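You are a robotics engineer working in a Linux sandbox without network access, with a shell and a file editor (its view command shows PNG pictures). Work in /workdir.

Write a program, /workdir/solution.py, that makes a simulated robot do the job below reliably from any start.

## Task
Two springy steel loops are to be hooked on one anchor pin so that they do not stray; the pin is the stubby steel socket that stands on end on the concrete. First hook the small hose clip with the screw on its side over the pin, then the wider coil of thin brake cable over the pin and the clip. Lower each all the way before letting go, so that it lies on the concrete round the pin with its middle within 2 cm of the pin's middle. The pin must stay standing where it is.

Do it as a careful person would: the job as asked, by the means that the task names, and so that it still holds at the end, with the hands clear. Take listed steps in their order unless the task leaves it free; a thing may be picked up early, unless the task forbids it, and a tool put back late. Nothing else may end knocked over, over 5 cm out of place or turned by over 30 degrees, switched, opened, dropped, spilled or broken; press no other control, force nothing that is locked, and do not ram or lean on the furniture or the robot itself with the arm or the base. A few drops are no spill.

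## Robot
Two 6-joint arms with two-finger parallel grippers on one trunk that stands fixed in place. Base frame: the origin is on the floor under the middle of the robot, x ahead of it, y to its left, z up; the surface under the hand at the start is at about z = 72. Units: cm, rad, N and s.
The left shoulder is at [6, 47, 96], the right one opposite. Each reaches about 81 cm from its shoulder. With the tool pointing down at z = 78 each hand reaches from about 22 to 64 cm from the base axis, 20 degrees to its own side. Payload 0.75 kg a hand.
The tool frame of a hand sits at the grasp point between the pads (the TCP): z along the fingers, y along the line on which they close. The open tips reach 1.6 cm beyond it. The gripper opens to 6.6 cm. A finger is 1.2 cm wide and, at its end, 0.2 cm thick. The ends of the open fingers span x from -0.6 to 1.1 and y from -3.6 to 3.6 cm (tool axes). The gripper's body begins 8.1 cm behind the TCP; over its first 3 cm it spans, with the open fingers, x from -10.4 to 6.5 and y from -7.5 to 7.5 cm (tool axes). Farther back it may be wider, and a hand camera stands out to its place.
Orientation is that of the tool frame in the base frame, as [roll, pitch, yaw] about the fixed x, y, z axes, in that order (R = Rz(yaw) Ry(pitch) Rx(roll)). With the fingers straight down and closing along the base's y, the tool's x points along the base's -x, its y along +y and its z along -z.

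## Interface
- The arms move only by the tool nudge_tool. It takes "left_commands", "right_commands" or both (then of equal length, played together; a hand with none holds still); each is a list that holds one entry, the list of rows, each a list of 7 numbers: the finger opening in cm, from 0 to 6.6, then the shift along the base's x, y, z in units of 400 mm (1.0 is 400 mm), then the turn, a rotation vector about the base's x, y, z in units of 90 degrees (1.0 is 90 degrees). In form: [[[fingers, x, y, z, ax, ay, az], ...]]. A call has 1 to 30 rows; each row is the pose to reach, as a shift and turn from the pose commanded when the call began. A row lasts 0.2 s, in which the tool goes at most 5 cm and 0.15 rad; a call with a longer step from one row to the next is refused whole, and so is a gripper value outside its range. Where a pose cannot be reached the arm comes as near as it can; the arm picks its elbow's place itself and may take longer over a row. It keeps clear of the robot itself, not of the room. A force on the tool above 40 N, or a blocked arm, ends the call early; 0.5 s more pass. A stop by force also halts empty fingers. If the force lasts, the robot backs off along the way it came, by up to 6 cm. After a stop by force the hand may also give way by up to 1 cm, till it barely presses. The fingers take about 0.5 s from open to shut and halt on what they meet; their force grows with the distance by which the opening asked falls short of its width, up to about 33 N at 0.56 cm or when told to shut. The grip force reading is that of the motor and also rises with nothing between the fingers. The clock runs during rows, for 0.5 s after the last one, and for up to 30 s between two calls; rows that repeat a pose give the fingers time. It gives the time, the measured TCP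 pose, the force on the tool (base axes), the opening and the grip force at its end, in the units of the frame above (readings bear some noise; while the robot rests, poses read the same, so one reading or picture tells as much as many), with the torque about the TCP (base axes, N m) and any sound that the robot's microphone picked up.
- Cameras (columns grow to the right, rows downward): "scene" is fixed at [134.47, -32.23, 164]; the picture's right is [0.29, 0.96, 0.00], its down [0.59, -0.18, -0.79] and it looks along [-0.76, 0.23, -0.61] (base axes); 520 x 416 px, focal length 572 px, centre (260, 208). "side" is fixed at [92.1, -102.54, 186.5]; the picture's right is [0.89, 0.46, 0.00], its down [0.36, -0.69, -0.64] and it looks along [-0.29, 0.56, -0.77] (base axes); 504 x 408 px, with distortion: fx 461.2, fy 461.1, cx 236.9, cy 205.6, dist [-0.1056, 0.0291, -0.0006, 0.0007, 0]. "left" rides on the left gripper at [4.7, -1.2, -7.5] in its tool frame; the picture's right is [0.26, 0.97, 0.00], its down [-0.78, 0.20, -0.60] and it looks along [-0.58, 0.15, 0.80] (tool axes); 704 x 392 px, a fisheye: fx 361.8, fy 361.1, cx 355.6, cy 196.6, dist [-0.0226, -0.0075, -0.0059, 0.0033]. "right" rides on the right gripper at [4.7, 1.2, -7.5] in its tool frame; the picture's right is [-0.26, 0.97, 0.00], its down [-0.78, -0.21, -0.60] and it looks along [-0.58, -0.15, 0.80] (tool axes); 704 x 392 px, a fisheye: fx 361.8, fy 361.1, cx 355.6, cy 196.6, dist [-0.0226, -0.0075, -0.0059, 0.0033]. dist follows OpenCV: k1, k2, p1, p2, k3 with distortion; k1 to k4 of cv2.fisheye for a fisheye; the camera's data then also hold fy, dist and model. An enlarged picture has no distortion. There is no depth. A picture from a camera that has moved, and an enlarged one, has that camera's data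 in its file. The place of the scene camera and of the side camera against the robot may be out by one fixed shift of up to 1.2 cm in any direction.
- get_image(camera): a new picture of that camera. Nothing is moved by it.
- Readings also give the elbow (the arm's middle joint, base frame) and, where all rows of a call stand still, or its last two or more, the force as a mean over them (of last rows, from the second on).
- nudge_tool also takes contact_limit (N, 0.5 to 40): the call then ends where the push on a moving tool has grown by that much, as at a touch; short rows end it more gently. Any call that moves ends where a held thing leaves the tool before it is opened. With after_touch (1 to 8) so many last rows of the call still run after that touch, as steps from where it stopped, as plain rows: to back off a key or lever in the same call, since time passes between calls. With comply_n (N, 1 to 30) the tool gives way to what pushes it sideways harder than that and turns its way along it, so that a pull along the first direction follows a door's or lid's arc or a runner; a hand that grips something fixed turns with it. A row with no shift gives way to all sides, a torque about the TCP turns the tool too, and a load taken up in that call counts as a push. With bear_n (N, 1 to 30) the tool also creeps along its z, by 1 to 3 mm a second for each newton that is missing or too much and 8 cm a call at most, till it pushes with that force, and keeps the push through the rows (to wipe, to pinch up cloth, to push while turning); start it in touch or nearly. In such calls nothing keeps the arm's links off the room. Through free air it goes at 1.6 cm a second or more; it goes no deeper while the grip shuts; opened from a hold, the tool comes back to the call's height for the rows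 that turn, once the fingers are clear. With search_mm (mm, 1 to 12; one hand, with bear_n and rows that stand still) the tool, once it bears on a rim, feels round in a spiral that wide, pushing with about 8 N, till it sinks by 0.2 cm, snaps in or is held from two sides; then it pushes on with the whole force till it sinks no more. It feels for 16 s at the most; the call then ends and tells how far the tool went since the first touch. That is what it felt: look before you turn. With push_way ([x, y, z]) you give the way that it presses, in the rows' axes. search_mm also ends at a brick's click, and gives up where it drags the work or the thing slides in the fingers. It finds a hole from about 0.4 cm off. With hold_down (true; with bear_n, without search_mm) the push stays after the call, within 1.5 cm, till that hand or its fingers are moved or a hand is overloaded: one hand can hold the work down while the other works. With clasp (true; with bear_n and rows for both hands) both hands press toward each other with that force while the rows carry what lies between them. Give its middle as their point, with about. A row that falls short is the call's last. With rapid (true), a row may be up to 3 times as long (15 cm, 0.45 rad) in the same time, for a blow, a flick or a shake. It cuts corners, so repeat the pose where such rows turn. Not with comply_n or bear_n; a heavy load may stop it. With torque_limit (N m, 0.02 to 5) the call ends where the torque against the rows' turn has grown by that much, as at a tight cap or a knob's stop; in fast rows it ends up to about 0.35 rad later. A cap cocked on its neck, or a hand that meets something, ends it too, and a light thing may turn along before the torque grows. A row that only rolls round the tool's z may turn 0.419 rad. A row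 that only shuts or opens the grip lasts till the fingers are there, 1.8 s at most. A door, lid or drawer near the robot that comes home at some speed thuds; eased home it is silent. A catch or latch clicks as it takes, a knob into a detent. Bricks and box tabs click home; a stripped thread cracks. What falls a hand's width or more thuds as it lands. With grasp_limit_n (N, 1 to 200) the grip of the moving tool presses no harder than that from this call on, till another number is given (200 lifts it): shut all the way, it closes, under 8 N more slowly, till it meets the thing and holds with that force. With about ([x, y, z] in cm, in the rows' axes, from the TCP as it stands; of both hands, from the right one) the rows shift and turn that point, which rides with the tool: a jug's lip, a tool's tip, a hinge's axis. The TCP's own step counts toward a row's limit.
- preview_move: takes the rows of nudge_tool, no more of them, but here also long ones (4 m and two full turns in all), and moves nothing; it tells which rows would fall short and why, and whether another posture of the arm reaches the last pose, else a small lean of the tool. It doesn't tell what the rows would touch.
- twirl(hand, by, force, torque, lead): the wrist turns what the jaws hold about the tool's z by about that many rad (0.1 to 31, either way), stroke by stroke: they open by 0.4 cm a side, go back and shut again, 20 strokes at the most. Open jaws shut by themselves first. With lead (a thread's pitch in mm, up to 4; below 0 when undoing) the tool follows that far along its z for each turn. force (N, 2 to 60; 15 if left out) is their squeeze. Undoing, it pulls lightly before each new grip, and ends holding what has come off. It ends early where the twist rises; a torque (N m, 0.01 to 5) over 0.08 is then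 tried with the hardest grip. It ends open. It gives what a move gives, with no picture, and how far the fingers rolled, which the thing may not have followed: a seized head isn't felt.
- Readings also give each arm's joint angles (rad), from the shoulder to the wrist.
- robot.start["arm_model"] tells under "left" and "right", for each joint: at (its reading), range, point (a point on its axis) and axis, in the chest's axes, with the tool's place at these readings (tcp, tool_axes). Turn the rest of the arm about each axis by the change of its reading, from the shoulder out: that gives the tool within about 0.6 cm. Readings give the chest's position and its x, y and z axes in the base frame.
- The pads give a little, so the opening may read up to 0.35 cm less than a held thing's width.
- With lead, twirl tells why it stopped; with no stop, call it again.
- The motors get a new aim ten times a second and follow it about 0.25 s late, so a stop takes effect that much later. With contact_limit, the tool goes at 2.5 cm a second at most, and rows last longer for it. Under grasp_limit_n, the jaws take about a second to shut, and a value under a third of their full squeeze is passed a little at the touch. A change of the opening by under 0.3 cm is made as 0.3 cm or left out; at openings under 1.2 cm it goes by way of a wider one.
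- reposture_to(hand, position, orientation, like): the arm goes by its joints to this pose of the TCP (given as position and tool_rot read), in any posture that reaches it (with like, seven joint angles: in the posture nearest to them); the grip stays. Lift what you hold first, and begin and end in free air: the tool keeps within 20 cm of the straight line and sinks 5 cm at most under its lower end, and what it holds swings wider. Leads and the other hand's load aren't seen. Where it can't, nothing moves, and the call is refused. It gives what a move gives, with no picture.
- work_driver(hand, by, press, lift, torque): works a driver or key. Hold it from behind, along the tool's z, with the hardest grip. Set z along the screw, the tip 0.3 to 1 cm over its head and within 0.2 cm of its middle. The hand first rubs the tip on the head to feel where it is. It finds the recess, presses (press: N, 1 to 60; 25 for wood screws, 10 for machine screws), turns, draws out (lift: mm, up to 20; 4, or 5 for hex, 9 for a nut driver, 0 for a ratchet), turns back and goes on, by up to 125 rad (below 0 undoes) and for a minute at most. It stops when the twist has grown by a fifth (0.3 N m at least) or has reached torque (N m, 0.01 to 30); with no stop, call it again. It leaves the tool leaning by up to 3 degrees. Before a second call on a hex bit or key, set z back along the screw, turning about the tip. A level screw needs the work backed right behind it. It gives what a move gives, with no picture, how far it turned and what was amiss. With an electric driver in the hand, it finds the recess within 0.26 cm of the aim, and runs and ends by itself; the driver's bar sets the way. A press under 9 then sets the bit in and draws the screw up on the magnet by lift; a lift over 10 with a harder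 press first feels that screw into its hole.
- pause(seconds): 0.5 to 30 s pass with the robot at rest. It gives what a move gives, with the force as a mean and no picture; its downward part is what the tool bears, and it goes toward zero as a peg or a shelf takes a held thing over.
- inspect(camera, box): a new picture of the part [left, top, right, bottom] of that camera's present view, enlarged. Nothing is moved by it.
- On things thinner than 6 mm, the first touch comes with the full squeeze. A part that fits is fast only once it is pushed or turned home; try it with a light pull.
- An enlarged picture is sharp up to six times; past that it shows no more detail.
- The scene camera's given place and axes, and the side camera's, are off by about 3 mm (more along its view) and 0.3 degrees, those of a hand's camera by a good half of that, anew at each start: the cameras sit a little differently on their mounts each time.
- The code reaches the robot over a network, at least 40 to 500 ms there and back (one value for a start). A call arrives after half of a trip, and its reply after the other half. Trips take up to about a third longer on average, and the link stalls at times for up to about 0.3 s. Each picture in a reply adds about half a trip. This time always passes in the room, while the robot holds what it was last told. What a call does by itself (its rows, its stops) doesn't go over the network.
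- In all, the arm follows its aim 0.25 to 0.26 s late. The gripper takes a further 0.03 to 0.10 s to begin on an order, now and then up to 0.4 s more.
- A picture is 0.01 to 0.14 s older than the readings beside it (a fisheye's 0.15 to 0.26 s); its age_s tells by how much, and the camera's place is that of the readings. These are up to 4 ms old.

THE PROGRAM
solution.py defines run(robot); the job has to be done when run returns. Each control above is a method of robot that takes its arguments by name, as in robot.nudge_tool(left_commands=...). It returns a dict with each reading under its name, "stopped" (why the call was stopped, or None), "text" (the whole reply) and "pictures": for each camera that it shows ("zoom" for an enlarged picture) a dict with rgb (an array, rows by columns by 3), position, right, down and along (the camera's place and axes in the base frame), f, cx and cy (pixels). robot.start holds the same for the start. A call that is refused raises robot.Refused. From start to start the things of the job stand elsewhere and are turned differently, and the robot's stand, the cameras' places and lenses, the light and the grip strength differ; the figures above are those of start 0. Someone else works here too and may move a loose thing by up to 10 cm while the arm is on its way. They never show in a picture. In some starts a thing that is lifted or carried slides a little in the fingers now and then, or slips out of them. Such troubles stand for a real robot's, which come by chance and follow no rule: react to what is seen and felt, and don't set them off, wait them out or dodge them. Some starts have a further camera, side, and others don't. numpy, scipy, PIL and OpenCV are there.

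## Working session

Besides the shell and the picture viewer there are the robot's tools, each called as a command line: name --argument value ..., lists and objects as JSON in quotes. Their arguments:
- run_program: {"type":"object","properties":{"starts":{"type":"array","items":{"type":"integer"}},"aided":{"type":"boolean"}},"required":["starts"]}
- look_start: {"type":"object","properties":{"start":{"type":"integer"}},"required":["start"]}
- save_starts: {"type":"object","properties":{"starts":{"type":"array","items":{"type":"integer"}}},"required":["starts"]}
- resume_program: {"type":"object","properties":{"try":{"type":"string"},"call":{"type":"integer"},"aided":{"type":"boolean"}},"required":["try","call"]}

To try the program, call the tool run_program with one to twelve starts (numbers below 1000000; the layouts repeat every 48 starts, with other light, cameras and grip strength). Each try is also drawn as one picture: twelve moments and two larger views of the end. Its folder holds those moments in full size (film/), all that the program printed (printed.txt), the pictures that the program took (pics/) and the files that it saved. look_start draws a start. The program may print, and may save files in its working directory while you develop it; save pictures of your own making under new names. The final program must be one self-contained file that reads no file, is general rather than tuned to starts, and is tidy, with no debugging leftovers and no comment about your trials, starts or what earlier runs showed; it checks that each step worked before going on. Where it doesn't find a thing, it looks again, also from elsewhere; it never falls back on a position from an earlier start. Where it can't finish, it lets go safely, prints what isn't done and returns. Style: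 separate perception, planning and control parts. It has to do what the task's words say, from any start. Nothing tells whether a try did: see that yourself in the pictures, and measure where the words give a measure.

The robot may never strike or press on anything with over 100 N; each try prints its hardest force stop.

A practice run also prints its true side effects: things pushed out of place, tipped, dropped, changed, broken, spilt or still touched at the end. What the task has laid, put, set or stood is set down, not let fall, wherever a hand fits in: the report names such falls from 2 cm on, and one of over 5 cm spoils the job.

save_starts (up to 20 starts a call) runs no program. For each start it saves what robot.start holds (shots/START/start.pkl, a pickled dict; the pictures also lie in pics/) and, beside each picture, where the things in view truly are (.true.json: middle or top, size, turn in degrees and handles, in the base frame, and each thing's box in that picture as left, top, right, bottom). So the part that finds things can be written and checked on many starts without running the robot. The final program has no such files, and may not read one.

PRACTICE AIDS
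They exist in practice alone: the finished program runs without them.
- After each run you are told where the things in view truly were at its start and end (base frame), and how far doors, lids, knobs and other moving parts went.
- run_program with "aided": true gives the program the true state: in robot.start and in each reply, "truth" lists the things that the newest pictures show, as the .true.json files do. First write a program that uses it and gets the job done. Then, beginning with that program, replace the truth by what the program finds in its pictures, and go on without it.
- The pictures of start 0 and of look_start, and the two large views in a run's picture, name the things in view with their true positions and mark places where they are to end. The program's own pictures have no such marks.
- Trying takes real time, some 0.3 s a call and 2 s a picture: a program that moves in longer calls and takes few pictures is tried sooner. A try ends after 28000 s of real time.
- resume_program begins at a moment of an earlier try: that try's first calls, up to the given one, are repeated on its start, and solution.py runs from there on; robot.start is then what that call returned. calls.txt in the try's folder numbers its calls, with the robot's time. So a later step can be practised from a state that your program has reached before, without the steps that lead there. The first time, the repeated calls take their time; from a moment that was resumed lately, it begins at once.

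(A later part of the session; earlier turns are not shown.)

run_program --starts '[73018,8248,922258,713438,598484,542524,399462,583820,955234,526597,591091,970958]' --aided false

```text
start 73018: the program ran to its end; ended at 271 s after 150 calls; force stops 0; side effects: none; picture: runs/018_start73018/film.png
truly, at the start (base frame, cm): hose clip middle [41.1, 15.8, 72.6], turned 54.0 degrees; concrete work stage top [60.0, 7.0, 72.0], turned -90.0 degrees; coiled brake cable middle [40.9, -34.3, 72.2], turned -142.0 degrees; socket middle [48.1, 4.6, 73.4], turned -90.0 degrees; screwdriver middle [65.8, 16.0, 72.8], turned -152.0 degrees; steel pin middle [67.9, 0.1, 72.3], turned -177.0 degrees; 22 mm washer middle [71.2, 20.4, 72.1], turned -90.0 degrees; 13 mm spanner middle [59.1, -34.0, 72.3], turned -177.0 degrees; pliers handle middle [61.8, -27.0, 72.6], turned to 0.0 degrees (shut 0.0, open 28.0); red pliers middle [62.3, -29.2, 72.6], turned 2.0 degrees; 10 mm spanner middle [73.0, 7.8, 72.3], turned 152.0 degrees; pliers handle middle [62.7, -21.4, 72.5], turned to 0.0 degrees (shut 0.0, open 28.0); black pliers middle [62.5, -22.5, 72.5], turned 10.0 degrees; open tin middle [28.0, -54.0, 75.7], turned -90.0 degrees; crank dust cap middle [75.0, 10.0, 72.4], turned -90.0 degrees; crank dust cap middle [74.2, 3.4, 72.4], turned -90.0 degrees
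truly, at the end (base frame, cm): hose clip middle [48.5, 4.5, 72.6], turned 71.0 degrees; concrete work stage top [60.0, 7.0, 72.0], turned -90.0 degrees; coiled brake cable middle [48.7, 4.5, 72.2], turned 123.0 degrees; open tin middle [28.0, -54.0, 75.7], turned -90.0 degrees; 13 mm spanner middle [59.1, -34.0, 72.3], turned -177.0 degrees; red pliers middle [62.3, -29.2, 72.6], turned 2.0 degrees; pliers handle middle [61.8, -27.0, 72.6], turned to 0.0 degrees (shut 0.0, open 28.0); socket middle [48.1, 4.6, 73.4], turned -90.0 degrees; black pliers middle [62.5, -22.5, 72.5], turned 10.0 degrees; pliers handle middle [62.7, -21.4, 72.5], turned to 0.0 degrees (shut 0.0, open 28.0); pedal middle [36.3, -69.1, 73.0], turned -10.0 degrees; screwdriver middle [65.8, 16.0, 72.8], turned -152.0 degrees; pedal platform middle [36.0, -70.4, 73.0], turned to 0.0 degrees (shut 0.0, open 360.0)
truly, parts that move: pliers handle turns from 0 (shut) to 28 (open) degrees: 0 at the start, 0 to 0 on the way, 0 at the end; pliers handle turns from 0 (shut) to 28 (open) degrees: 0 at the start, 0 to 0 on the way, 0 at the end; pedal platform turns from 0 (shut) to 360 (open) degrees: 0 at the start, 0 to 0 on the way, 0 at the end; pliers handle turns from 0 (shut) to 28 (open) degrees: 0 at the start, 0 to 0 on the way, 0 at the end
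Trying the hose clip again: the hose clip is not where it was
Both loops lie round the pin.

start 8248: the program ran to its end; ended at 347 s after 175 calls; force stops 0; side effects: none; picture: runs/018_start8248/film.png
truly, at the start (base frame, cm): hose clip middle [58.7, 11.1, 72.6], turned 111.0 degrees; concrete work stage top [65.0, 12.0, 72.0], turned -90.0 degrees; coiled brake cable middle [40.5, -8.8, 72.2], turned -62.0 degrees; socket middle [38.5, 7.2, 73.4], turned -90.0 degrees; screwdriver middle [70.8, 21.1, 72.8], turned -152.0 degrees; 13 mm spanner middle [64.1, -29.0, 72.3], turned -177.0 degrees; pliers handle middle [66.8, -22.0, 72.6], turned to 0.0 degrees (shut 0.0, open 28.0); pliers handle middle [67.7, -16.4, 72.5], turned to 0.0 degrees (shut 0.0, open 28.0); black pliers middle [67.5, -17.5, 72.5], turned 10.0 degrees; red pliers middle [67.3, -24.2, 72.6], turned 2.0 degrees; steel pin middle [72.9, 5.1, 72.3], turned -177.0 degrees; open tin middle [33.0, -49.0, 75.7], turned -90.0 degrees; 22 mm washer middle [76.2, 25.4, 72.1], turned -90.0 degrees; 10 mm spanner middle [78.0, 12.8, 72.3], turned 152.0 degrees; crank dust cap middle [80.0, 15.0, 72.4], turned -90.0 degrees; crank dust cap middle [79.2, 8.4, 72.4], turned -90.0 degrees
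truly, at the end (base frame, cm): hose clip middle [38.3, 7.1, 72.6], turned -29.0 degrees; concrete work stage top [65.0, 12.0, 72.0], turned -90.0 degrees; coiled brake cable middle [37.7, 7.3, 72.2], turned 6.0 degrees; open tin middle [33.0, -49.0, 75.7], turned -90.0 degrees; socket middle [38.5, 7.2, 73.4], turned -90.0 degrees; pedal middle [41.3, -64.1, 73.0], turned -10.0 degrees; 13 mm spanner middle [64.1, -29.0, 72.3], turned -177.0 degrees; pedal platform middle [41.0, -65.4, 73.0], turned to 0.0 degrees (shut 0.0, open 360.0); red pliers middle [67.3, -24.2, 72.6], turned 2.0 degrees; pliers handle middle [66.8, -22.0, 72.6], turned to 0.0 degrees (shut 0.0, open 28.0); screwdriver middle [70.8, 21.1, 72.8], turned -152.0 degrees
truly, parts that move: pliers handle turns from 0 (shut) to 28 (open) degrees: 0 at the start, 0 to 0 on the way, 0 at the end; pliers handle turns from 0 (shut) to 28 (open) degrees: 0 at the start, 0 to 0 on the way, 0 at the end; pedal platform turns from 0 (shut) to 360 (open) degrees: 0 at the start, 0 to 0 on the way, 0 at the end; pliers handle turns from 0 (shut) to 28 (open) degrees: 0 at the start, 0 to 0 on the way, 0 at the end
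Trying the hose clip again: the hose clip is not where it was
Trying the coil of brake cable again: stopped in row 10 (right hand): the held thing left the tool; the commanded pose is now the measured one
Both loops lie round the pin.

start 922258: the program ran to its end; ended at 297 s after 164 calls; force stops 0; side effects: none; picture: runs/018_start922258/film.png
truly, at the start (base frame, cm): hose clip middle [38.3, 10.9, 72.6], turned 53.0 degrees; concrete work stage top [65.0, 7.0, 72.0], turned -90.0 degrees; coiled brake cable middle [44.1, -27.3, 72.2], turned -165.0 degrees; 13 mm spanner middle [64.1, -34.0, 72.3], turned -177.0 degrees; red pliers middle [67.3, -29.2, 72.6], turned 2.0 degrees; pliers handle middle [66.8, -27.0, 72.6], turned to 0.0 degrees (shut 0.0, open 28.0); black pliers middle [67.5, -22.5, 72.5], turned 10.0 degrees; pliers handle middle [67.7, -21.4, 72.5], turned to 0.0 degrees (shut 0.0, open 28.0); socket middle [56.1, -8.0, 73.4], turned -90.0 degrees; open tin middle [33.0, -54.0, 75.7], turned -90.0 degrees; freewheel middle [79.8, -30.9, 73.9], turned -80.0 degrees; grease jar middle [72.6, -54.5, 77.3], turned -90.0 degrees; claw hammer middle [79.0, -42.0, 73.2], turned -35.0 degrees; screwdriver middle [70.8, 16.0, 72.8], turned -152.0 degrees; pedal middle [41.3, -69.1, 73.0], turned -10.0 degrees
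truly, at the end (base frame, cm): hose clip middle [55.7, -8.5, 72.6], turned -29.0 degrees; concrete work stage top [65.0, 7.0, 72.0], turned -90.0 degrees; coiled brake cable middle [55.8, -8.2, 72.2], turned -30.0 degrees; open tin middle [33.0, -54.0, 75.7], turned -90.0 degrees; 13 mm spanner middle [64.1, -34.0, 72.3], turned -177.0 degrees; socket middle [56.1, -8.0, 73.4], turned -90.0 degrees; red pliers middle [67.3, -29.2, 72.6], turned 2.0 degrees; pliers handle middle [66.8, -27.0, 72.6], turned to 0.0 degrees (shut 0.0, open 28.0); pedal middle [41.3, -69.1, 73.0], turned -10.0 degrees; black pliers middle [67.5, -22.5, 72.5], turned 10.0 degrees; pliers handle middle [67.7, -21.4, 72.5], turned to 0.0 degrees (shut 0.0, open 28.0); pedal platform middle [41.0, -70.4, 73.0], turned to 0.0 degrees (shut 0.0, open 360.0)
truly, parts that move: pliers handle turns from 0 (shut) to 28 (open) degrees: 0 at the start, 0 to 0 on the way, 0 at the end; pliers handle turns from 0 (shut) to 28 (open) degrees: 0 at the start, 0 to 0 on the way, 0 at the end; pedal platform turns from 0 (shut) to 360 (open) degrees: 0 at the start, 0 to 0 on the way, 0 at the end; pliers handle turns from 0 (shut) to 28 (open) degrees: 0 at the start, 0 to 0 on the way, 0 at the end
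Both loops lie round the pin.

start 713438: the program ran to its end; ended at 410 s after 202 calls; force stops 0; side effects: none; picture: runs/018_start713438/film.png
truly, at the start (base frame, cm): hose clip middle [37.8, 19.3, 72.6], turned -6.0 degrees; concrete work stage top [60.0, 12.0, 72.0], turned -90.0 degrees; coiled brake cable middle [31.8, -14.1, 72.2], turned -11.0 degrees; socket middle [50.7, 2.9, 73.4], turned -90.0 degrees; pliers handle middle [61.8, -22.0, 72.6], turned to 0.0 degrees (shut 0.0, open 28.0); 13 mm spanner middle [59.1, -29.0, 72.3], turned -177.0 degrees; pliers handle middle [62.7, -16.4, 72.5], turned to 0.0 degrees (shut 0.0, open 28.0); black pliers middle [62.5, -17.5, 72.5], turned 10.0 degrees; red pliers middle [62.3, -24.2, 72.6], turned 2.0 degrees; open tin middle [28.0, -49.0, 75.7], turned -90.0 degrees; steel pin middle [67.9, 5.1, 72.3], turned -177.0 degrees; freewheel middle [74.8, -25.9, 73.9], turned -80.0 degrees; screwdriver middle [65.8, 21.0, 72.8], turned -152.0 degrees; socket wrench middle [75.3, -2.2, 73.0], turned -168.0 degrees
truly, at the end (base frame, cm): hose clip middle [51.1, 2.7, 72.6], turned 66.0 degrees; concrete work stage top [60.0, 12.0, 72.0], turned -90.0 degrees; coiled brake cable middle [51.3, 2.8, 72.2], turned -6.0 degrees; open tin middle [28.0, -49.0, 75.7], turned -90.0 degrees; 13 mm spanner middle [59.1, -29.0, 72.3], turned -177.0 degrees; pedal middle [36.3, -64.1, 73.0], turned -10.0 degrees; red pliers middle [62.3, -24.2, 72.6], turned 2.0 degrees; pedal platform middle [36.0, -65.4, 73.0], turned to 0.0 degrees (shut 0.0, open 360.0); pliers handle middle [61.8, -22.0, 72.6], turned to 0.0 degrees (shut 0.0, open 28.0); screwdriver middle [65.8, 21.0, 72.8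], turned -152.0 degrees; socket middle [50.7, 2.9, 73.4], turned -90.0 degrees; black pliers middle [62.5, -17.5, 72.5], turned 10.0 degrees; pliers handle middle [62.7, -16.4, 72.5], turned to 0.0 degrees (shut 0.0, open 28.0); grease jar middle [67.6, -49.5, 77.3], turned -90.0 degrees
truly, parts that move: pliers handle turns from 0 (shut) to 28 (open) degrees: 0 at the start, 0 to 0 on the way, 0 at the end; pliers handle turns from 0 (shut) to 28 (open) degrees: 0 at the start, 0 to 0 on the way, 0 at the end; pedal platform turns from 0 (shut) to 360 (open) degrees: 0 at the start, 0 to 0 on the way, 0 at the end; pliers handle turns from 0 (shut) to 28 (open) degrees: 0 at the start, 0 to 0 on the way, 0 at the end
Trying the hose clip again: the hose clip is not where it was
Trying the coil of brake cable again: the coil of brake cable sits askew in the fingers
Both loops lie round the pin.

start 598484: the program ran to its end; ended at 585 s after 262 calls; force stops 0; side effects: none; picture: runs/018_start598484/film.png
truly, at the start (base frame, cm): hose clip middle [37.8, 9.2, 72.6], turned 74.0 degrees; concrete work stage top [65.0, 12.0, 72.0], turned -90.0 degrees; coiled brake cable middle [42.4, -4.7, 72.2], turned 54.0 degrees; socket middle [57.6, 2.3, 73.4], turned -90.0 degrees; pliers handle middle [67.7, -16.4, 72.5], turned to 0.0 degrees (shut 0.0, open 28.0); black pliers middle [67.5, -17.5, 72.5], turned 10.0 degrees; pliers handle middle [66.8, -22.0, 72.6], turned to 0.0 degrees (shut 0.0, open 28.0); 13 mm spanner middle [64.1, -29.0, 72.3], turned -177.0 degrees; red pliers middle [67.3, -24.2, 72.6], turned 2.0 degrees; open tin middle [33.0, -49.0, 75.7], turned -90.0 degrees; steel pin middle [72.9, 5.1, 72.3],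 turned -177.0 degrees
truly, at the end (base frame, cm): hose clip middle [58.0, 2.7, 72.6], turned 138.0 degrees; concrete work stage top [65.0, 12.0, 72.0], turned -90.0 degrees; coiled brake cable middle [57.6, 2.9, 72.2], turned 121.0 degrees; open tin middle [33.0, -49.0, 75.7], turned -90.0 degrees; pedal middle [41.3, -64.1, 73.0], turned -10.0 degrees; 13 mm spanner middle [64.1, -29.0, 72.3], turned -177.0 degrees; pedal platform middle [41.0, -65.4, 73.0], turned to 0.0 degrees (shut 0.0, open 360.0); red pliers middle [67.3, -24.2, 72.6], turned 2.0 degrees; pliers handle middle [66.8, -22.0, 72.6], turned to 0.0 degrees (shut 0.0, open 28.0); screwdriver middle [70.8, 21.1, 72.8], turned -152.0 degrees
truly, parts that move: pliers handle turns from 0 (shut) to 28 (open) degrees: 0 at the start, 0 to 0 on the way, 0 at the end; pliers handle turns from 0 (shut) to 28 (open) degrees: 0 at the start, 0 to 0 on the way, 0 at the end; pedal platform turns from 0 (shut) to 360 (open) degrees: 0 at the start, 0 to 0 on the way, 0 at the end; pliers handle turns from 0 (shut) to 28 (open) degrees: 0 at the start, 0 to 0 on the way, 0 at the end
Trying the hose clip again: stopped in row 6 (left hand): the held thing left the tool; the commanded pose is now the measured one
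Trying the coil of brake cable again: stopped in row 3 (left hand): the held thing left the tool; the commanded pose is now the measured one
Trying the coil of brake cable again: stopped in row 6 (left hand): the held thing left the tool; the commanded pose is now the measured one
Trying the coil of brake cable again: stopped in row 6 (left hand): the held thing left the tool; the commanded pose is now the measured one
Both loops lie round the pin.

start 542524: the program ran to its end; ended at 397 s after 228 calls; force stops 0; side effects: none; picture: runs/018_start542524/film.png
truly, at the start (base frame, cm): hose clip middle [34.1, 21.3, 72.6], turned 37.0 degrees; concrete work stage top [60.0, 12.0, 72.0], turned -90.0 degrees; coiled brake cable middle [33.4, -20.1, 72.2], turned -105.0 degrees; socket middle [41.6, 11.7, 73.4], turned -90.0 degrees; screwdriver middle [65.8, 21.0, 72.8], turned -152.0 degrees; 22 mm washer middle [71.2, 25.4, 72.1], turned -90.0 degrees; 15 mm spanner middle [74.6, 39.7, 72.4], turned 165.0 degrees; 10 mm spanner middle [73.0, 12.8, 72.3], turned 152.0 degrees; crank dust cap middle [75.0, 15.0, 72.4], turned -90.0 degrees; steel pin middle [67.9, 5.1, 72.3], turned -177.0 degrees; pliers handle middle [62.7, -16.4, 72.5], turned to 0.0 degrees (shut 0.0, open 28.0); black pliers middle [62.5, -17.5, 72.5], turned 10.0 degrees; pliers handle middle [61.8, -22.0, 72.6], turned to 0.0 degrees (shut 0.0, open 28.0); 13 mm spanner middle [59.1, -29.0, 72.3], turned -177.0 degrees; crank dust cap middle [74.2, 8.4, 72.4], turned -90.0 degrees; red pliers middle [62.3, -24.2, 72.6], turned 2.0 degrees
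truly, at the end (base frame, cm): hose clip middle [41.8, 11.4, 72.6], turned 30.0 degrees; concrete work stage top [60.0, 12.0, 72.0], turned -90.0 degrees; coiled brake cable middle [41.6, 11.0, 72.2], turned -28.0 degrees; open tin middle [28.0, -49.0, 75.7], turned -90.0 degrees; socket middle [41.6, 11.7, 73.4], turned -90.0 degrees; 13 mm spanner middle [59.1, -29.0, 72.3], turned -177.0 degrees; pedal middle [36.3, -64.1, 73.0], turned -10.0 degrees; red pliers middle [62.3, -24.2, 72.6], turned 2.0 degrees; pliers handle middle [61.8, -22.0, 72.6], turned to 0.0 degrees (shut 0.0, open 28.0); pedal platform middle [36.0, -65.4, 73.0], turned to 0.0 degrees (shut 0.0, open 360.0); screwdriver middle [65.8, 21.0, 72.8], turned -152.0 degrees; black pliers middle [62.5, -17.5, 72.5], turned 10.0 degrees; pliers handle middle [62.7, -16.4, 72.5], turned to 0.0 degrees (shut 0.0, open 28.0); grease jar middle [67.6, -49.5, 77.3], turned -90.0 degrees
truly, parts that move: pliers handle turns from 0 (shut) to 28 (open) degrees: 0 at the start, 0 to 0 on the way, 0 at the end; pliers handle turns from 0 (shut) to 28 (open) degrees: 0 at the start, 0 to 0 on the way, 0 at the end; pedal platform turns from 0 (shut) to 360 (open) degrees: 0 at the start, 0 to 0 on the way, 0 at the end; pliers handle turns from 0 (shut) to 28 (open) degrees: 0 at the start, 0 to 0 on the way, 0 at the end
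Trying the hose clip again: stopped in row 6 (left hand): the held thing left the tool; the commanded pose is now the measured one
Trying the coil of brake cable again: stopped in row 15 (right hand): the held thing left the tool; the commanded pose is now the measured one
Trying the coil of brake cable again: stopped in row 2 (left hand): the held thing left the tool; the commanded pose is now the measured one
Both loops lie round the pin.

start 399462: the program ran to its end; ended at 385 s after 198 calls; force stops 0; side effects: none; picture: runs/018_start399462/film.png
truly, at the start (base frame, cm): hose clip middle [46.1, 21.8, 72.6], turned 1.0 degrees; concrete work stage top [60.0, 12.0, 72.0], turned -90.0 degrees; coiled brake cable middle [41.0, -14.1, 72.2], turned 113.0 degrees; pliers handle middle [62.7, -16.4, 72.5], turned to 0.0 degrees (shut 0.0, open 28.0); black pliers middle [62.5, -17.5, 72.5], turned 10.0 degrees; pliers handle middle [61.8, -22.0, 72.6], turned to 0.0 degrees (shut 0.0, open 28.0); 13 mm spanner middle [59.1, -29.0, 72.3], turned -177.0 degrees; screwdriver middle [65.8, 21.0, 72.8], turned -152.0 degrees; red pliers middle [62.3, -24.2, 72.6], turned 2.0 degrees; socket middle [57.4, 8.5, 73.4], turned -90.0 degrees; 22 mm washer middle [71.2, 25.4, 72.1], turned -90.0 degrees; steel pin middle [67.9, 5.1, 72.3], turned -177.0 degrees; 15 mm spanner middle [74.6, 39.7, 72.4], turned 165.0 degrees; 10 mm spanner middle [73.0, 12.8, 72.3], turned 152.0 degrees; crank dust cap middle [75.0, 15.0, 72.4], turned -90.0 degrees; freewheel middle [74.8, -25.9, 73.9], turned -80.0 degrees
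truly, at the end (base frame, cm): hose clip middle [57.9, 8.4, 72.6], turned 74.0 degrees; concrete work stage top [60.0, 12.0, 72.0], turned -90.0 degrees; coiled brake cable middle [58.2, 8.5, 72.2], turned -139.0 degrees; open tin middle [28.0, -49.0, 75.7], turned -90.0 degrees; 13 mm spanner middle [59.1, -29.0, 72.3], turned -177.0 degrees; pedal middle [36.3, -64.1, 73.0], turned -10.0 degrees; red pliers middle [62.3, -24.2, 72.6], turned 2.0 degrees; pliers handle middle [61.8, -22.0, 72.6], turned to 0.0 degrees (shut 0.0, open 28.0); pedal platform middle [36.0, -65.4, 73.0], turned to 0.0 degrees (shut 0.0, open 360.0); screwdriver middle [65.8, 21.0, 72.8], turned -152.0 degrees; black pliers middle [62.5, -17.5, 72.5], turned 10.0 degrees; socket middle [57.4, 8.5, 73.4], turned -90.0 degrees; pliers handle middle [62.7, -16.4, 72.5], turned to 0.0 degrees (shut 0.0, open 28.0); grease jar middle [67.6, -49.5, 77.3], turned -90.0 degrees
truly, parts that move: pliers handle turns from 0 (shut) to 28 (open) degrees: 0 at the start, 0 to 0 on the way, 0 at the end; pliers handle turns from 0 (shut) to 28 (open) degrees: 0 at the start, 0 to 0 on the way, 0 at the end; pedal platform turns from 0 (shut) to 360 (open) degrees: 0 at the start, 0 to 0 on the way, 0 at the end; pliers handle turns from 0 (shut) to 28 (open) degrees: 0 at the start, 0 to 0 on the way, 0 at the end
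Trying the coil of brake cable again: stopped in row 5 (left hand): the held thing left the tool; the commanded pose is now the measured one
Both loops lie round the pin.

start 583820: the program ran to its end; ended at 465 s after 232 calls; force stops 0; side effects: none; picture: runs/018_start583820/film.png
truly, at the start (base frame, cm): hose clip middle [30.4, 9.3, 72.6], turned 11.0 degrees; concrete work stage top [60.0, 12.0, 72.0], turned -90.0 degrees; coiled brake cable middle [41.4, -29.7, 72.2], turned -93.0 degrees; socket middle [36.8, 2.2, 73.4], turned -90.0 degrees; 13 mm spanner middle [59.1, -29.0, 72.3], turned -177.0 degrees; red pliers middle [62.3, -24.2, 72.6], turned 2.0 degrees; pliers handle middle [61.8, -22.0, 72.6], turned to 0.0 degrees (shut 0.0, open 28.0); screwdriver middle [65.8, 21.0, 72.8], turned -152.0 degrees; open tin middle [28.0, -49.0, 75.7], turned -90.0 degrees; black pliers middle [62.5, -17.5, 72.5], turned 10.0 degrees; pliers handle middle [62.7, -16.4, 72.5], turned to 0.0 degrees (shut 0.0, open 28.0); steel pin middle [67.9, 5.1, 72.3], turned -177.0 degrees; grease jar middle [67.6, -49.5, 77.3], turned -90.0 degrees; freewheel middle [74.8, -25.9, 73.9], turned -80.0 degrees; 10 mm spanner middle [73.0, 12.8, 72.3], turned 152.0 degrees; claw hammer middle [74.0, -37.0, 73.2], turned -35.0 degrees
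truly, at the end (base frame, cm): hose clip middle [36.8, 1.7, 72.6], turned 10.0 degrees; concrete work stage top [60.0, 12.0, 72.0], turned -90.0 degrees; coiled brake cable middle [36.5, 1.7, 72.2], turned -29.0 degrees; open tin middle [28.0, -49.0, 75.7], turned -90.0 degrees; 13 mm spanner middle [59.1, -29.0, 72.3], turned -177.0 degrees; socket middle [36.8, 2.7, 73.4], turned -91.0 degrees; pedal middle [36.3, -64.1, 73.0], turned -10.0 degrees; red pliers middle [62.3, -24.2, 72.6], turned 2.0 degrees; pliers handle middle [61.8, -22.0, 72.6], turned to 0.0 degrees (shut 0.0, open 28.0); pedal platform middle [36.0, -65.4, 73.0], turned to 0.0 degrees (shut 0.0, open 360.0); screwdriver middle [65.8, 21.0, 72.8], turned -152.0 degrees; black pliers middle [62.5, -17.5, 72.5], turned 10.0 degrees; pliers handle middle [62.7, -16.4, 72.5], turned to 0.0 degrees (shut 0.0, open 28.0); grease jar middle [67.6, -49.5, 77.3], turned -90.0 degrees
truly, parts that move: pliers handle turns from 0 (shut) to 28 (open) degrees: 0 at the start, 0 to 0 on the way, 0 at the end; pliers handle turns from 0 (shut) to 28 (open) degrees: 0 at the start, 0 to 0 on the way, 0 at the end; pedal platform turns from 0 (shut) to 360 (open) degrees: 0 at the start, 0 to 0 on the way, 0 at the end; pliers handle turns from 0 (shut) to 28 (open) degrees: 0 at the start, 0 to 0 on the way, 0 at the end
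Trying the coil of brake cable again: the coil of brake cable is not where it was
Trying the coil of brake cable again: stopped in row 5 (right hand): the held thing left the tool; the commanded pose is now the measured one
Both loops lie round the pin.

start 955234: the program ran to its end; ended at 398 s after 195 calls; force stops 0; side effects: none; picture: runs/018_start955234/film.png
truly, at the start (base frame, cm): hose clip middle [38.3, 10.9, 72.6], turned 53.0 degrees; concrete work stage top [65.0, 7.0, 72.0], turned -90.0 degrees; coiled brake cable middle [44.1, -27.3, 72.2], turned -165.0 degrees; 13 mm spanner middle [64.1, -34.0, 72.3], turned -177.0 degrees; red pliers middle [67.3, -29.2, 72.6], turned 2.0 degrees; pliers handle middle [66.8, -27.0, 72.6], turned to 0.0 degrees (shut 0.0, open 28.0); socket middle [56.1, -8.0, 73.4], turned -90.0 degrees; black pliers middle [67.5, -22.5, 72.5], turned 10.0 degrees; pliers handle middle [67.7, -21.4, 72.5], turned to 0.0 degrees (shut 0.0, open 28.0); open tin middle [33.0, -54.0, 75.7], turned -90.0 degrees; freewheel middle [79.8, -30.9, 73.9], turned -80.0 degrees; grease jar middle [72.6, -54.5, 77.3], turned -90.0 degrees; screwdriver middle [70.8, 16.1, 72.8], turned -152.0 degrees; pedal middle [41.3, -69.1, 73.0], turned -10.0 degrees; claw hammer middle [79.0, -42.0, 73.2], turned -35.0 degrees
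truly, at the end (base frame, cm): hose clip middle [55.9, -8.3, 72.6], turned -29.0 degrees; concrete work stage top [65.0, 7.0, 72.0], turned -90.0 degrees; coiled brake cable middle [55.4, -8.4, 72.2], turned -61.0 degrees; open tin middle [33.0, -54.0, 75.7], turned -90.0 degrees; 13 mm spanner middle [64.1, -34.0, 72.3], turned -177.0 degrees; socket middle [56.1, -8.0, 73.4], turned -90.0 degrees; red pliers middle [67.3, -29.2, 72.6], turned 2.0 degrees; pliers handle middle [66.8, -27.0, 72.6], turned to 0.0 degrees (shut 0.0, open 28.0); pedal middle [41.3, -69.1, 73.0], turned -10.0 degrees; black pliers middle [67.5, -22.5, 72.5], turned 10.0 degrees; pliers handle middle [67.7, -21.4, 72.5], turned to 0.0 degrees (shut 0.0, open 28.0); pedal platform middle [41.0, -70.4, 73.0], turned to 0.0 degrees (shut 0.0, open 360.0)
truly, parts that move: pliers handle turns from 0 (shut) to 28 (open) degrees: 0 at the start, 0 to 0 on the way, 0 at the end; pliers handle turns from 0 (shut) to 28 (open) degrees: 0 at the start, 0 to 0 on the way, 0 at the end; pedal platform turns from 0 (shut) to 360 (open) degrees: 0 at the start, 0 to 0 on the way, 0 at the end; pliers handle turns from 0 (shut) to 28 (open) degrees: 0 at the start, 0 to 0 on the way, 0 at the end
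Trying the hose clip again: stopped in row 9 (left hand): the held thing left the tool; the commanded pose is now the measured one
Trying the coil of brake cable again: stopped in row 8 (right hand): the held thing left the tool; the commanded pose is now the measured one
Both loops lie round the pin.

start 526597: the program ran to its end; ended at 371 s after 184 calls; force stops 0; side effects: none; picture: runs/018_start526597/film.png
truly, at the start (base frame, cm): hose clip middle [57.8, 7.3, 72.6], turned 156.0 degrees; concrete work stage top [65.0, 12.0, 72.0], turned -90.0 degrees; coiled brake cable middle [35.6, -10.7, 72.2], turned -43.0 degrees; socket middle [56.3, -2.2, 73.4], turned -90.0 degrees; grease brush middle [38.8, 79.8, 72.6], turned -6.0 degrees; 13 mm spanner middle [64.1, -29.0, 72.3], turned -177.0 degrees; pliers handle middle [66.8, -22.0, 72.6], turned to 0.0 degrees (shut 0.0, open 28.0); red pliers middle [67.3, -24.2, 72.6], turned 2.0 degrees; pliers handle middle [67.7, -16.4, 72.5], turned to 0.0 degrees (shut 0.0, open 28.0); black pliers middle [67.5, -17.5, 72.5], turned 10.0 degrees; open tin middle [33.0, -49.0, 75.7], turned -90.0 degrees; black bicycle middle [56.6, 97.6, 116.1], turned -90.0 degrees; freewheel middle [79.8, -25.9, 73.9], turned -80.0 degrees; rear brake lever middle [66.8, 75.5, 74.6], turned to -0.0 degrees (shut 0.0, open 20.0); steel pin middle [72.9, 5.1, 72.3], turned -177.0 degrees
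truly, at the end (base frame, cm): hose clip middle [56.3, -1.5, 72.6], turned -176.0 degrees; concrete work stage top [65.0, 12.0, 72.0], turned -90.0 degrees; coiled brake cable middle [56.0, -1.5, 72.2], turned -37.0 degrees; open tin middle [33.0, -49.0, 75.7], turned -90.0 degrees; pedal middle [41.3, -64.1, 73.0], turned -10.0 degrees; 13 mm spanner middle [64.1, -29.0, 72.3], turned -177.0 degrees; pedal platform middle [41.0, -65.4, 73.0], turned to 0.0 degrees (shut 0.0, open 360.0); red pliers middle [67.3, -24.2, 72.6], turned 2.0 degrees; pliers handle middle [66.8, -22.0, 72.6], turned to 0.0 degrees (shut 0.0, open 28.0); screwdriver middle [70.8, 21.0, 72.8], turned -152.0 degrees; socket middle [56.3, -2.2, 73.4], turned -90.0 degrees
truly, parts that move: pliers handle turns from 0 (shut) to 28 (open) degrees: 0 at the start, 0 to 0 on the way, 0 at the end; pliers handle turns from 0 (shut) to 28 (open) degrees: 0 at the start, 0 to 0 on the way, 0 at the end; rear brake lever turns from 0 (shut) to 20 (open) degrees: -0 at the start, -0 to -0 on the way, -0 at the end; pedal platform turns from 0 (shut) to 360 (open) degrees: 0 at the start, 0 to 0 on the way, 0 at the end; pliers handle turns from 0 (shut) to 28 (open) degrees: 0 at the start, 0 to 0 on the way, 0 at the end
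Trying the coil of brake cable again: the coil of brake cable is not where it was
Both loops lie round the pin.

start 591091: the program ran to its end; ended at 261 s after 132 calls; force stops 0; side effects: none; picture: runs/018_start591091/film.png
truly, at the start (base frame, cm): hose clip middle [52.3, 4.0, 72.6], turned -13.0 degrees; concrete work stage top [65.0, 12.0, 72.0], turned -90.0 degrees; coiled brake cable middle [42.9, -24.7, 72.2], turned -137.0 degrees; socket middle [44.3, -1.7, 73.4], turned -90.0 degrees; 13 mm spanner middle [64.1, -29.0, 72.3], turned -177.0 degrees; open tin middle [33.0, -49.0, 75.7], turned -90.0 degrees; red pliers middle [67.3, -24.2, 72.6], turned 2.0 degrees; pliers handle middle [66.8, -22.0, 72.6], turned to 0.0 degrees (shut 0.0, open 28.0); black pliers middle [67.5, -17.5, 72.5], turned 10.0 degrees; pliers handle middle [67.7, -16.4, 72.5], turned to 0.0 degrees (shut 0.0, open 28.0); freewheel middle [79.8, -25.9, 73.9], turned -80.0 degrees; grease jar middle [72.6, -49.5, 77.3], turned -90.0 degrees; screwdriver middle [70.8, 21.1, 72.8], turned -152.0 degrees
truly, at the end (base frame, cm): hose clip middle [44.5, -2.2, 72.6], turned 16.0 degrees; concrete work stage top [65.0, 12.0, 72.0], turned -90.0 degrees; coiled brake cable middle [44.3, -2.5, 72.2], turned -46.0 degrees; open tin middle [33.0, -49.0, 75.7], turned -90.0 degrees; pedal middle [41.3, -64.1, 73.0], turned -10.0 degrees; 13 mm spanner middle [64.1, -29.0, 72.3], turned -177.0 degrees; socket middle [44.3, -1.7, 73.4], turned -90.0 degrees; pedal platform middle [41.0, -65.4, 73.0], turned to 0.0 degrees (shut 0.0, open 360.0); red pliers middle [67.3, -24.2, 72.6], turned 2.0 degrees; pliers handle middle [66.8, -22.0, 72.6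], turned to 0.0 degrees (shut 0.0, open 28.0); screwdriver middle [70.8, 21.1, 72.8], turned -152.0 degrees; black pliers middle [67.5, -17.5, 72.5], turned 10.0 degrees
truly, parts that move: pliers handle turns from 0 (shut) to 28 (open) degrees: 0 at the start, 0 to 0 on the way, 0 at the end; pliers handle turns from 0 (shut) to 28 (open) degrees: 0 at the start, 0 to 0 on the way, 0 at the end; pedal platform turns from 0 (shut) to 360 (open) degrees: 0 at the start, 0 to 0 on the way, 0 at the end; pliers handle turns from 0 (shut) to 28 (open) degrees: 0 at the start, 0 to 0 on the way, 0 at the end
Both loops lie round the pin.

start 970958: the program ran to its end; ended at 250 s after 124 calls; force stops 0; side effects: none; picture: runs/018_start970958/film.png
truly, at the start (base frame, cm): hose clip middle [37.8, 19.3, 72.6], turned -6.0 degrees; concrete work stage top [60.0, 12.0, 72.0], turned -90.0 degrees; coiled brake cable middle [31.8, -14.1, 72.2], turned -11.0 degrees; 13 mm spanner middle [59.1, -29.0, 72.3], turned -177.0 degrees; socket middle [50.7, 2.9, 73.4], turned -90.0 degrees; pliers handle middle [61.8, -22.0, 72.6], turned to 0.0 degrees (shut 0.0, open 28.0); red pliers middle [62.3, -24.2, 72.6], turned 2.0 degrees; pliers handle middle [62.7, -16.4, 72.5], turned to 0.0 degrees (shut 0.0, open 28.0); black pliers middle [62.5, -17.5, 72.5], turned 10.0 degrees; screwdriver middle [65.8, 21.0, 72.8], turned -152.0 degrees; open tin middle [28.0, -49.0, 75.7], turned -90.0 degrees; steel pin middle [67.9, 5.1, 72.3], turned -177.0 degrees; freewheel middle [74.8, -25.9, 73.9], turned -80.0 degrees; 22 mm washer middle [71.2, 25.4, 72.1], turned -90.0 degrees; 10 mm spanner middle [73.0, 12.8, 72.3], turned 152.0 degrees
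truly, at the end (base frame, cm): hose clip middle [50.1, 3.1, 72.6], turned -110.0 degrees; concrete work stage top [60.0, 12.0, 72.0], turned -90.0 degrees; coiled brake cable middle [49.9, 2.4, 72.2], turned 48.0 degrees; open tin middle [28.0, -49.0, 75.7], turned -90.0 degrees; 13 mm spanner middle [59.1, -29.0, 72.3], turned -177.0 degrees; pedal middle [36.3, -64.1, 73.0], turned -10.0 degrees; red pliers middle [62.3, -24.2, 72.6], turned 2.0 degrees; pedal platform middle [36.0, -65.4, 73.0], turned to 0.0 degrees (shut 0.0, open 360.0); pliers handle middle [61.8, -22.0, 72.6], turned to 0.0 degrees (shut 0.0, open 28.0); screwdriver middle [65.8, 21.0, 72.8], turned -152.0 degrees; socket middle [50.7, 2.9, 73.4], turned -90.0 degrees; black pliers middle [62.5, -17.5, 72.5], turned 10.0 degrees; pliers handle middle [62.7, -16.4, 72.5], turned to 0.0 degrees (shut 0.0, open 28.0); grease jar middle [67.6, -49.5, 77.3], turned -90.0 degrees
truly, parts that move: pliers handle turns from 0 (shut) to 28 (open) degrees: 0 at the start, 0 to 0 on the way, 0 at the end; pliers handle turns from 0 (shut) to 28 (open) degrees: 0 at the start, 0 to 0 on the way, 0 at the end; pedal platform turns from 0 (shut) to 360 (open) degrees: 0 at the start, 0 to 0 on the way, 0 at the end; pliers handle turns from 0 (shut) to 28 (open) degrees: 0 at the start, 0 to 0 on the way, 0 at the end
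Both loops lie round the pin.
```

```bash
cd /workdir; ls runs/018_start583820; ls runs/018_start583820/pics | tr '\n' ' '; echo; ls runs/018_start598484/pics | tail -8; head -c 1200 runs/018_start583820/calls.txt; cat dev/sheet.py
```

```text
calls.txt
film
film.png
pics
printed.txt
solution.py
000_left.json 000_left.png 000_right.json 000_right.png 000_scene.json 000_scene.png 000_side.json 000_side.png 005_zoom.json 005_zoom.png 008_zoom.json 008_zoom.png 010_zoom.json 010_zoom.png 014_zoom.json 014_zoom.png 017_zoom.json 017_zoom.png 019_zoom.json 019_zoom.png 022_zoom.json 022_zoom.png 026_zoom.json 026_zoom.png 029_zoom.json 029_zoom.png 031_zoom.json 031_zoom.png 037_zoom.json 037_zoom.png 042_zoom.json 042_zoom.png 046_zoom.json 046_zoom.png 061_zoom.json 061_zoom.png 064_zoom.json 064_zoom.png 067_zoom.json 067_zoom.png 068_zoom.json 068_zoom.png 093_zoom.json 093_zoom.png 094_zoom.json 094_zoom.png 098_zoom.json 098_zoom.png 102_zoom.json 102_zoom.png 107_zoom.json 107_zoom.png 110_zoom.json 110_zoom.png 117_zoom.json 117_zoom.png 118_zoom.json 118_zoom.png 122_zoom.json 122_zoom.png 126_zoom.json 126_zoom.png 131_zoom.json 131_zoom.png 134_zoom.json 134_zoom.png 147_zoom.json 147_zoom.png 151_zoom.json 151_zoom.png 162_zoom.json 162_zoom.png 163_zoom.json 163_zoom.png 164_zoom.json 164_zoom.png 169_zoom.json 169_zoom.png 172_zoom.json 172_zoom.png 184_zoom.json 184_zoom.png 188_zoom.json 188_zoom.png 212_zoom.json 212_zoom.png 213_zoom.json 213_zoom.png 217_zoom.json 217_zoom.png 221_zoom.json 221_zoom.png 225_zoom.json 225_zoom.png 228_zoom.json 228_zoom.png 240_zoom.json 240_zoom.png 243_zoom.json 243_zoom.png 245_zoom.json 245_zoom.png 246_zoom.json 246_zoom.png 269_zoom.json 269_zoom.png 270_zoom.json 270_zoom.png 271_zoom.json 271_zoom.png 
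282_zoom.json
282_zoom.png
302_zoom.json
302_zoom.png
303_zoom.json
303_zoom.png
304_zoom.json
304_zoom.png
1 1.9 s reposture_to
2 3.4 s reposture_to
3 5.1 s nudge_tool
4 5.3 s inspect
5 10.5 s nudge_tool
6 10.7 s inspect
7 15.4 s nudge_tool
8 15.6 s inspect
9 20.7 s nudge_tool
10 20.8 s inspect
11 28.3 s nudge_tool
12 28.5 s inspect
13 32.1 s nudge_tool
14 32.2 s inspect
15 35.6 s nudge_tool
16 35.8 s inspect
17 40.7 s nudge_tool
18 43.9 s nudge_tool
19 44.0 s inspect
20 48.3 s nudge_tool
21 48.5 s inspect
22 52.2 s nudge_tool
23 52.4 s inspect
24 57.5 s nudge_tool
25 60.9 s nudge_tool
26 63.0 s nudge_tool
27 63.2 s inspect
28 67.0 s nudge_tool
29 69.0 s nudge_tool
30 70.7 s nudge_tool
31 70.9 s inspect
32 74.3 s nudge_tool
33 75.8 s nudge_tool
34 75.9 s inspect
35 79.0 s nudge_tool
36 80.1 s nudge_tool
37 81.2 s nudge_tool
38 82.3 s nudge_tool
39 83.4 s nudge_tool
40 84.5 s nudge_tool
41 85.6 s nudge_tool
42 86.9 s nudge_tool
43 87.8 s nudge_tool
44 90.2 s nudge_tool
45 92.2 s nudge_tool
46 92.3 s inspect
47 95.5 s nudge_tool
48 97.1 s nudge_tool
49 97.2 s inspect
50 101.2 s nudge_tool
51 101.4 s inspect
52 103.0 s inspect
53 106.3 s nudge_tool
54 107.5 s nudge_tool
55 108.6 s nudge_tool
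56 109.7 s nudge_tool
57 110.8 s nudge_tool
58 111.9 s nudge_tool
59 113.2 s nudge_tool
60 114.5 s import sys,glob,cv2
from common import show
run=sys.argv[1]; F=sorted(glob.glob('/workdir/runs/%s/fit*.jpg'%run)); a=int(sys.argv[2]) if len(sys.argv)>2 else 0; b=int(sys.argv[3]) if len(sys.argv)>3 else 99
F=F[a:b]; cols=min(len(F),8 if len(F)>24 else 6 if len(F)>8 else 4); print(len(F)); show([cv2.imread(f) for f in F],cols,scale=min(1,1800/704/cols))
```

View /workdir/runs/018_start598484/film.png

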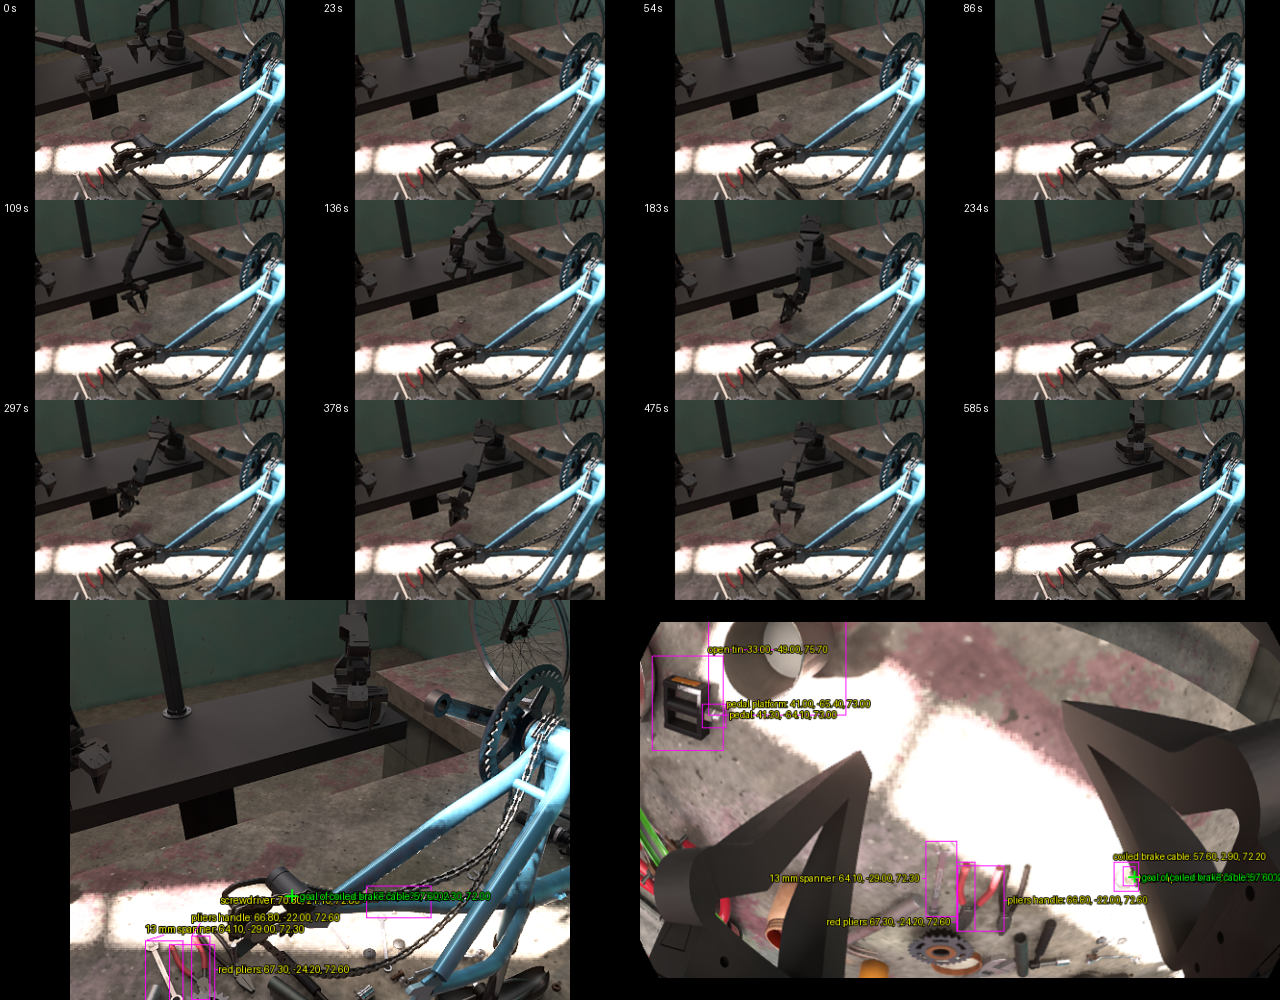

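```bash
cd /workdir; python - <<'E'
import cv2,numpy as np
def tile(p,l):
    im=cv2.imread(p); s=380/max(im.shape[:2]); im=cv2.resize(im,None,fx=s,fy=s,interpolation=cv2.INTER_AREA)
    o=np.zeros((380,380,3),np.uint8); o[:im.shape[0],:im.shape[1]]=(255*(im/255.)**0.8).astype(np.uint8); cv2.putText(o,l,(5,25),0,0.8,(0,255,255),2); return o
T=[tile('runs/018_start598484/pics/302_zoom.png','598484 end')]+[tile('runs/018_start583820/pics/%03d_zoom.png'%n,str(n)) for n in (29,67,68,93,94,162,163,164,213,217,221,225,228,240,243,245,246,269,271)]
cv2.imwrite('dev/m1.png',np.vstack([np.hstack(T[i:i+5]) for i in range(0,20,5)]))
E
grep -n -i -E "stop|inspect" runs/018_start583820/calls.txt | awk -F: '{print $2}' | tr '\n' ';' | cut -c1-1500
```

```text
4 5.3 s inspect;6 10.7 s inspect;8 15.6 s inspect;10 20.8 s inspect;12 28.5 s inspect;14 32.2 s inspect;16 35.8 s inspect;19 44.0 s inspect;21 48.5 s inspect;23 52.4 s inspect;27 63.2 s inspect;31 70.9 s inspect;34 75.9 s inspect;46 92.3 s inspect;49 97.2 s inspect;51 101.4 s inspect;52 103.0 s inspect;72 129.2 s inspect;73 130.9 s inspect;76 138.8 s inspect;79 150.6 s inspect;83 161.0 s inspect;86 166.0 s inspect;92 181.1 s inspect;93 182.8 s inspect;96 190.4 s inspect;99 203.0 s inspect;103 212.1 s inspect;106 217.2 s inspect;118 232.8 s inspect;121 239.4 s inspect;131 258.8 s inspect;132 260.4 s inspect;133 262.3 s inspect;137 293.2 s inspect;140 298.7 s inspect;151 314.8 s inspect;154 321.0 s inspect;177 355.5 s inspect;178 357.1 s inspect;181 366.4 s inspect;184 386.7 s inspect;188 393.2 s inspect;191 398.5 s inspect;202 413.0 s inspect;205 417.9 s inspect;207 422.6 s inspect;208 424.3 s inspect;229 456.4 s inspect;230 458.0 s inspect;231 459.6 s inspect;
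```

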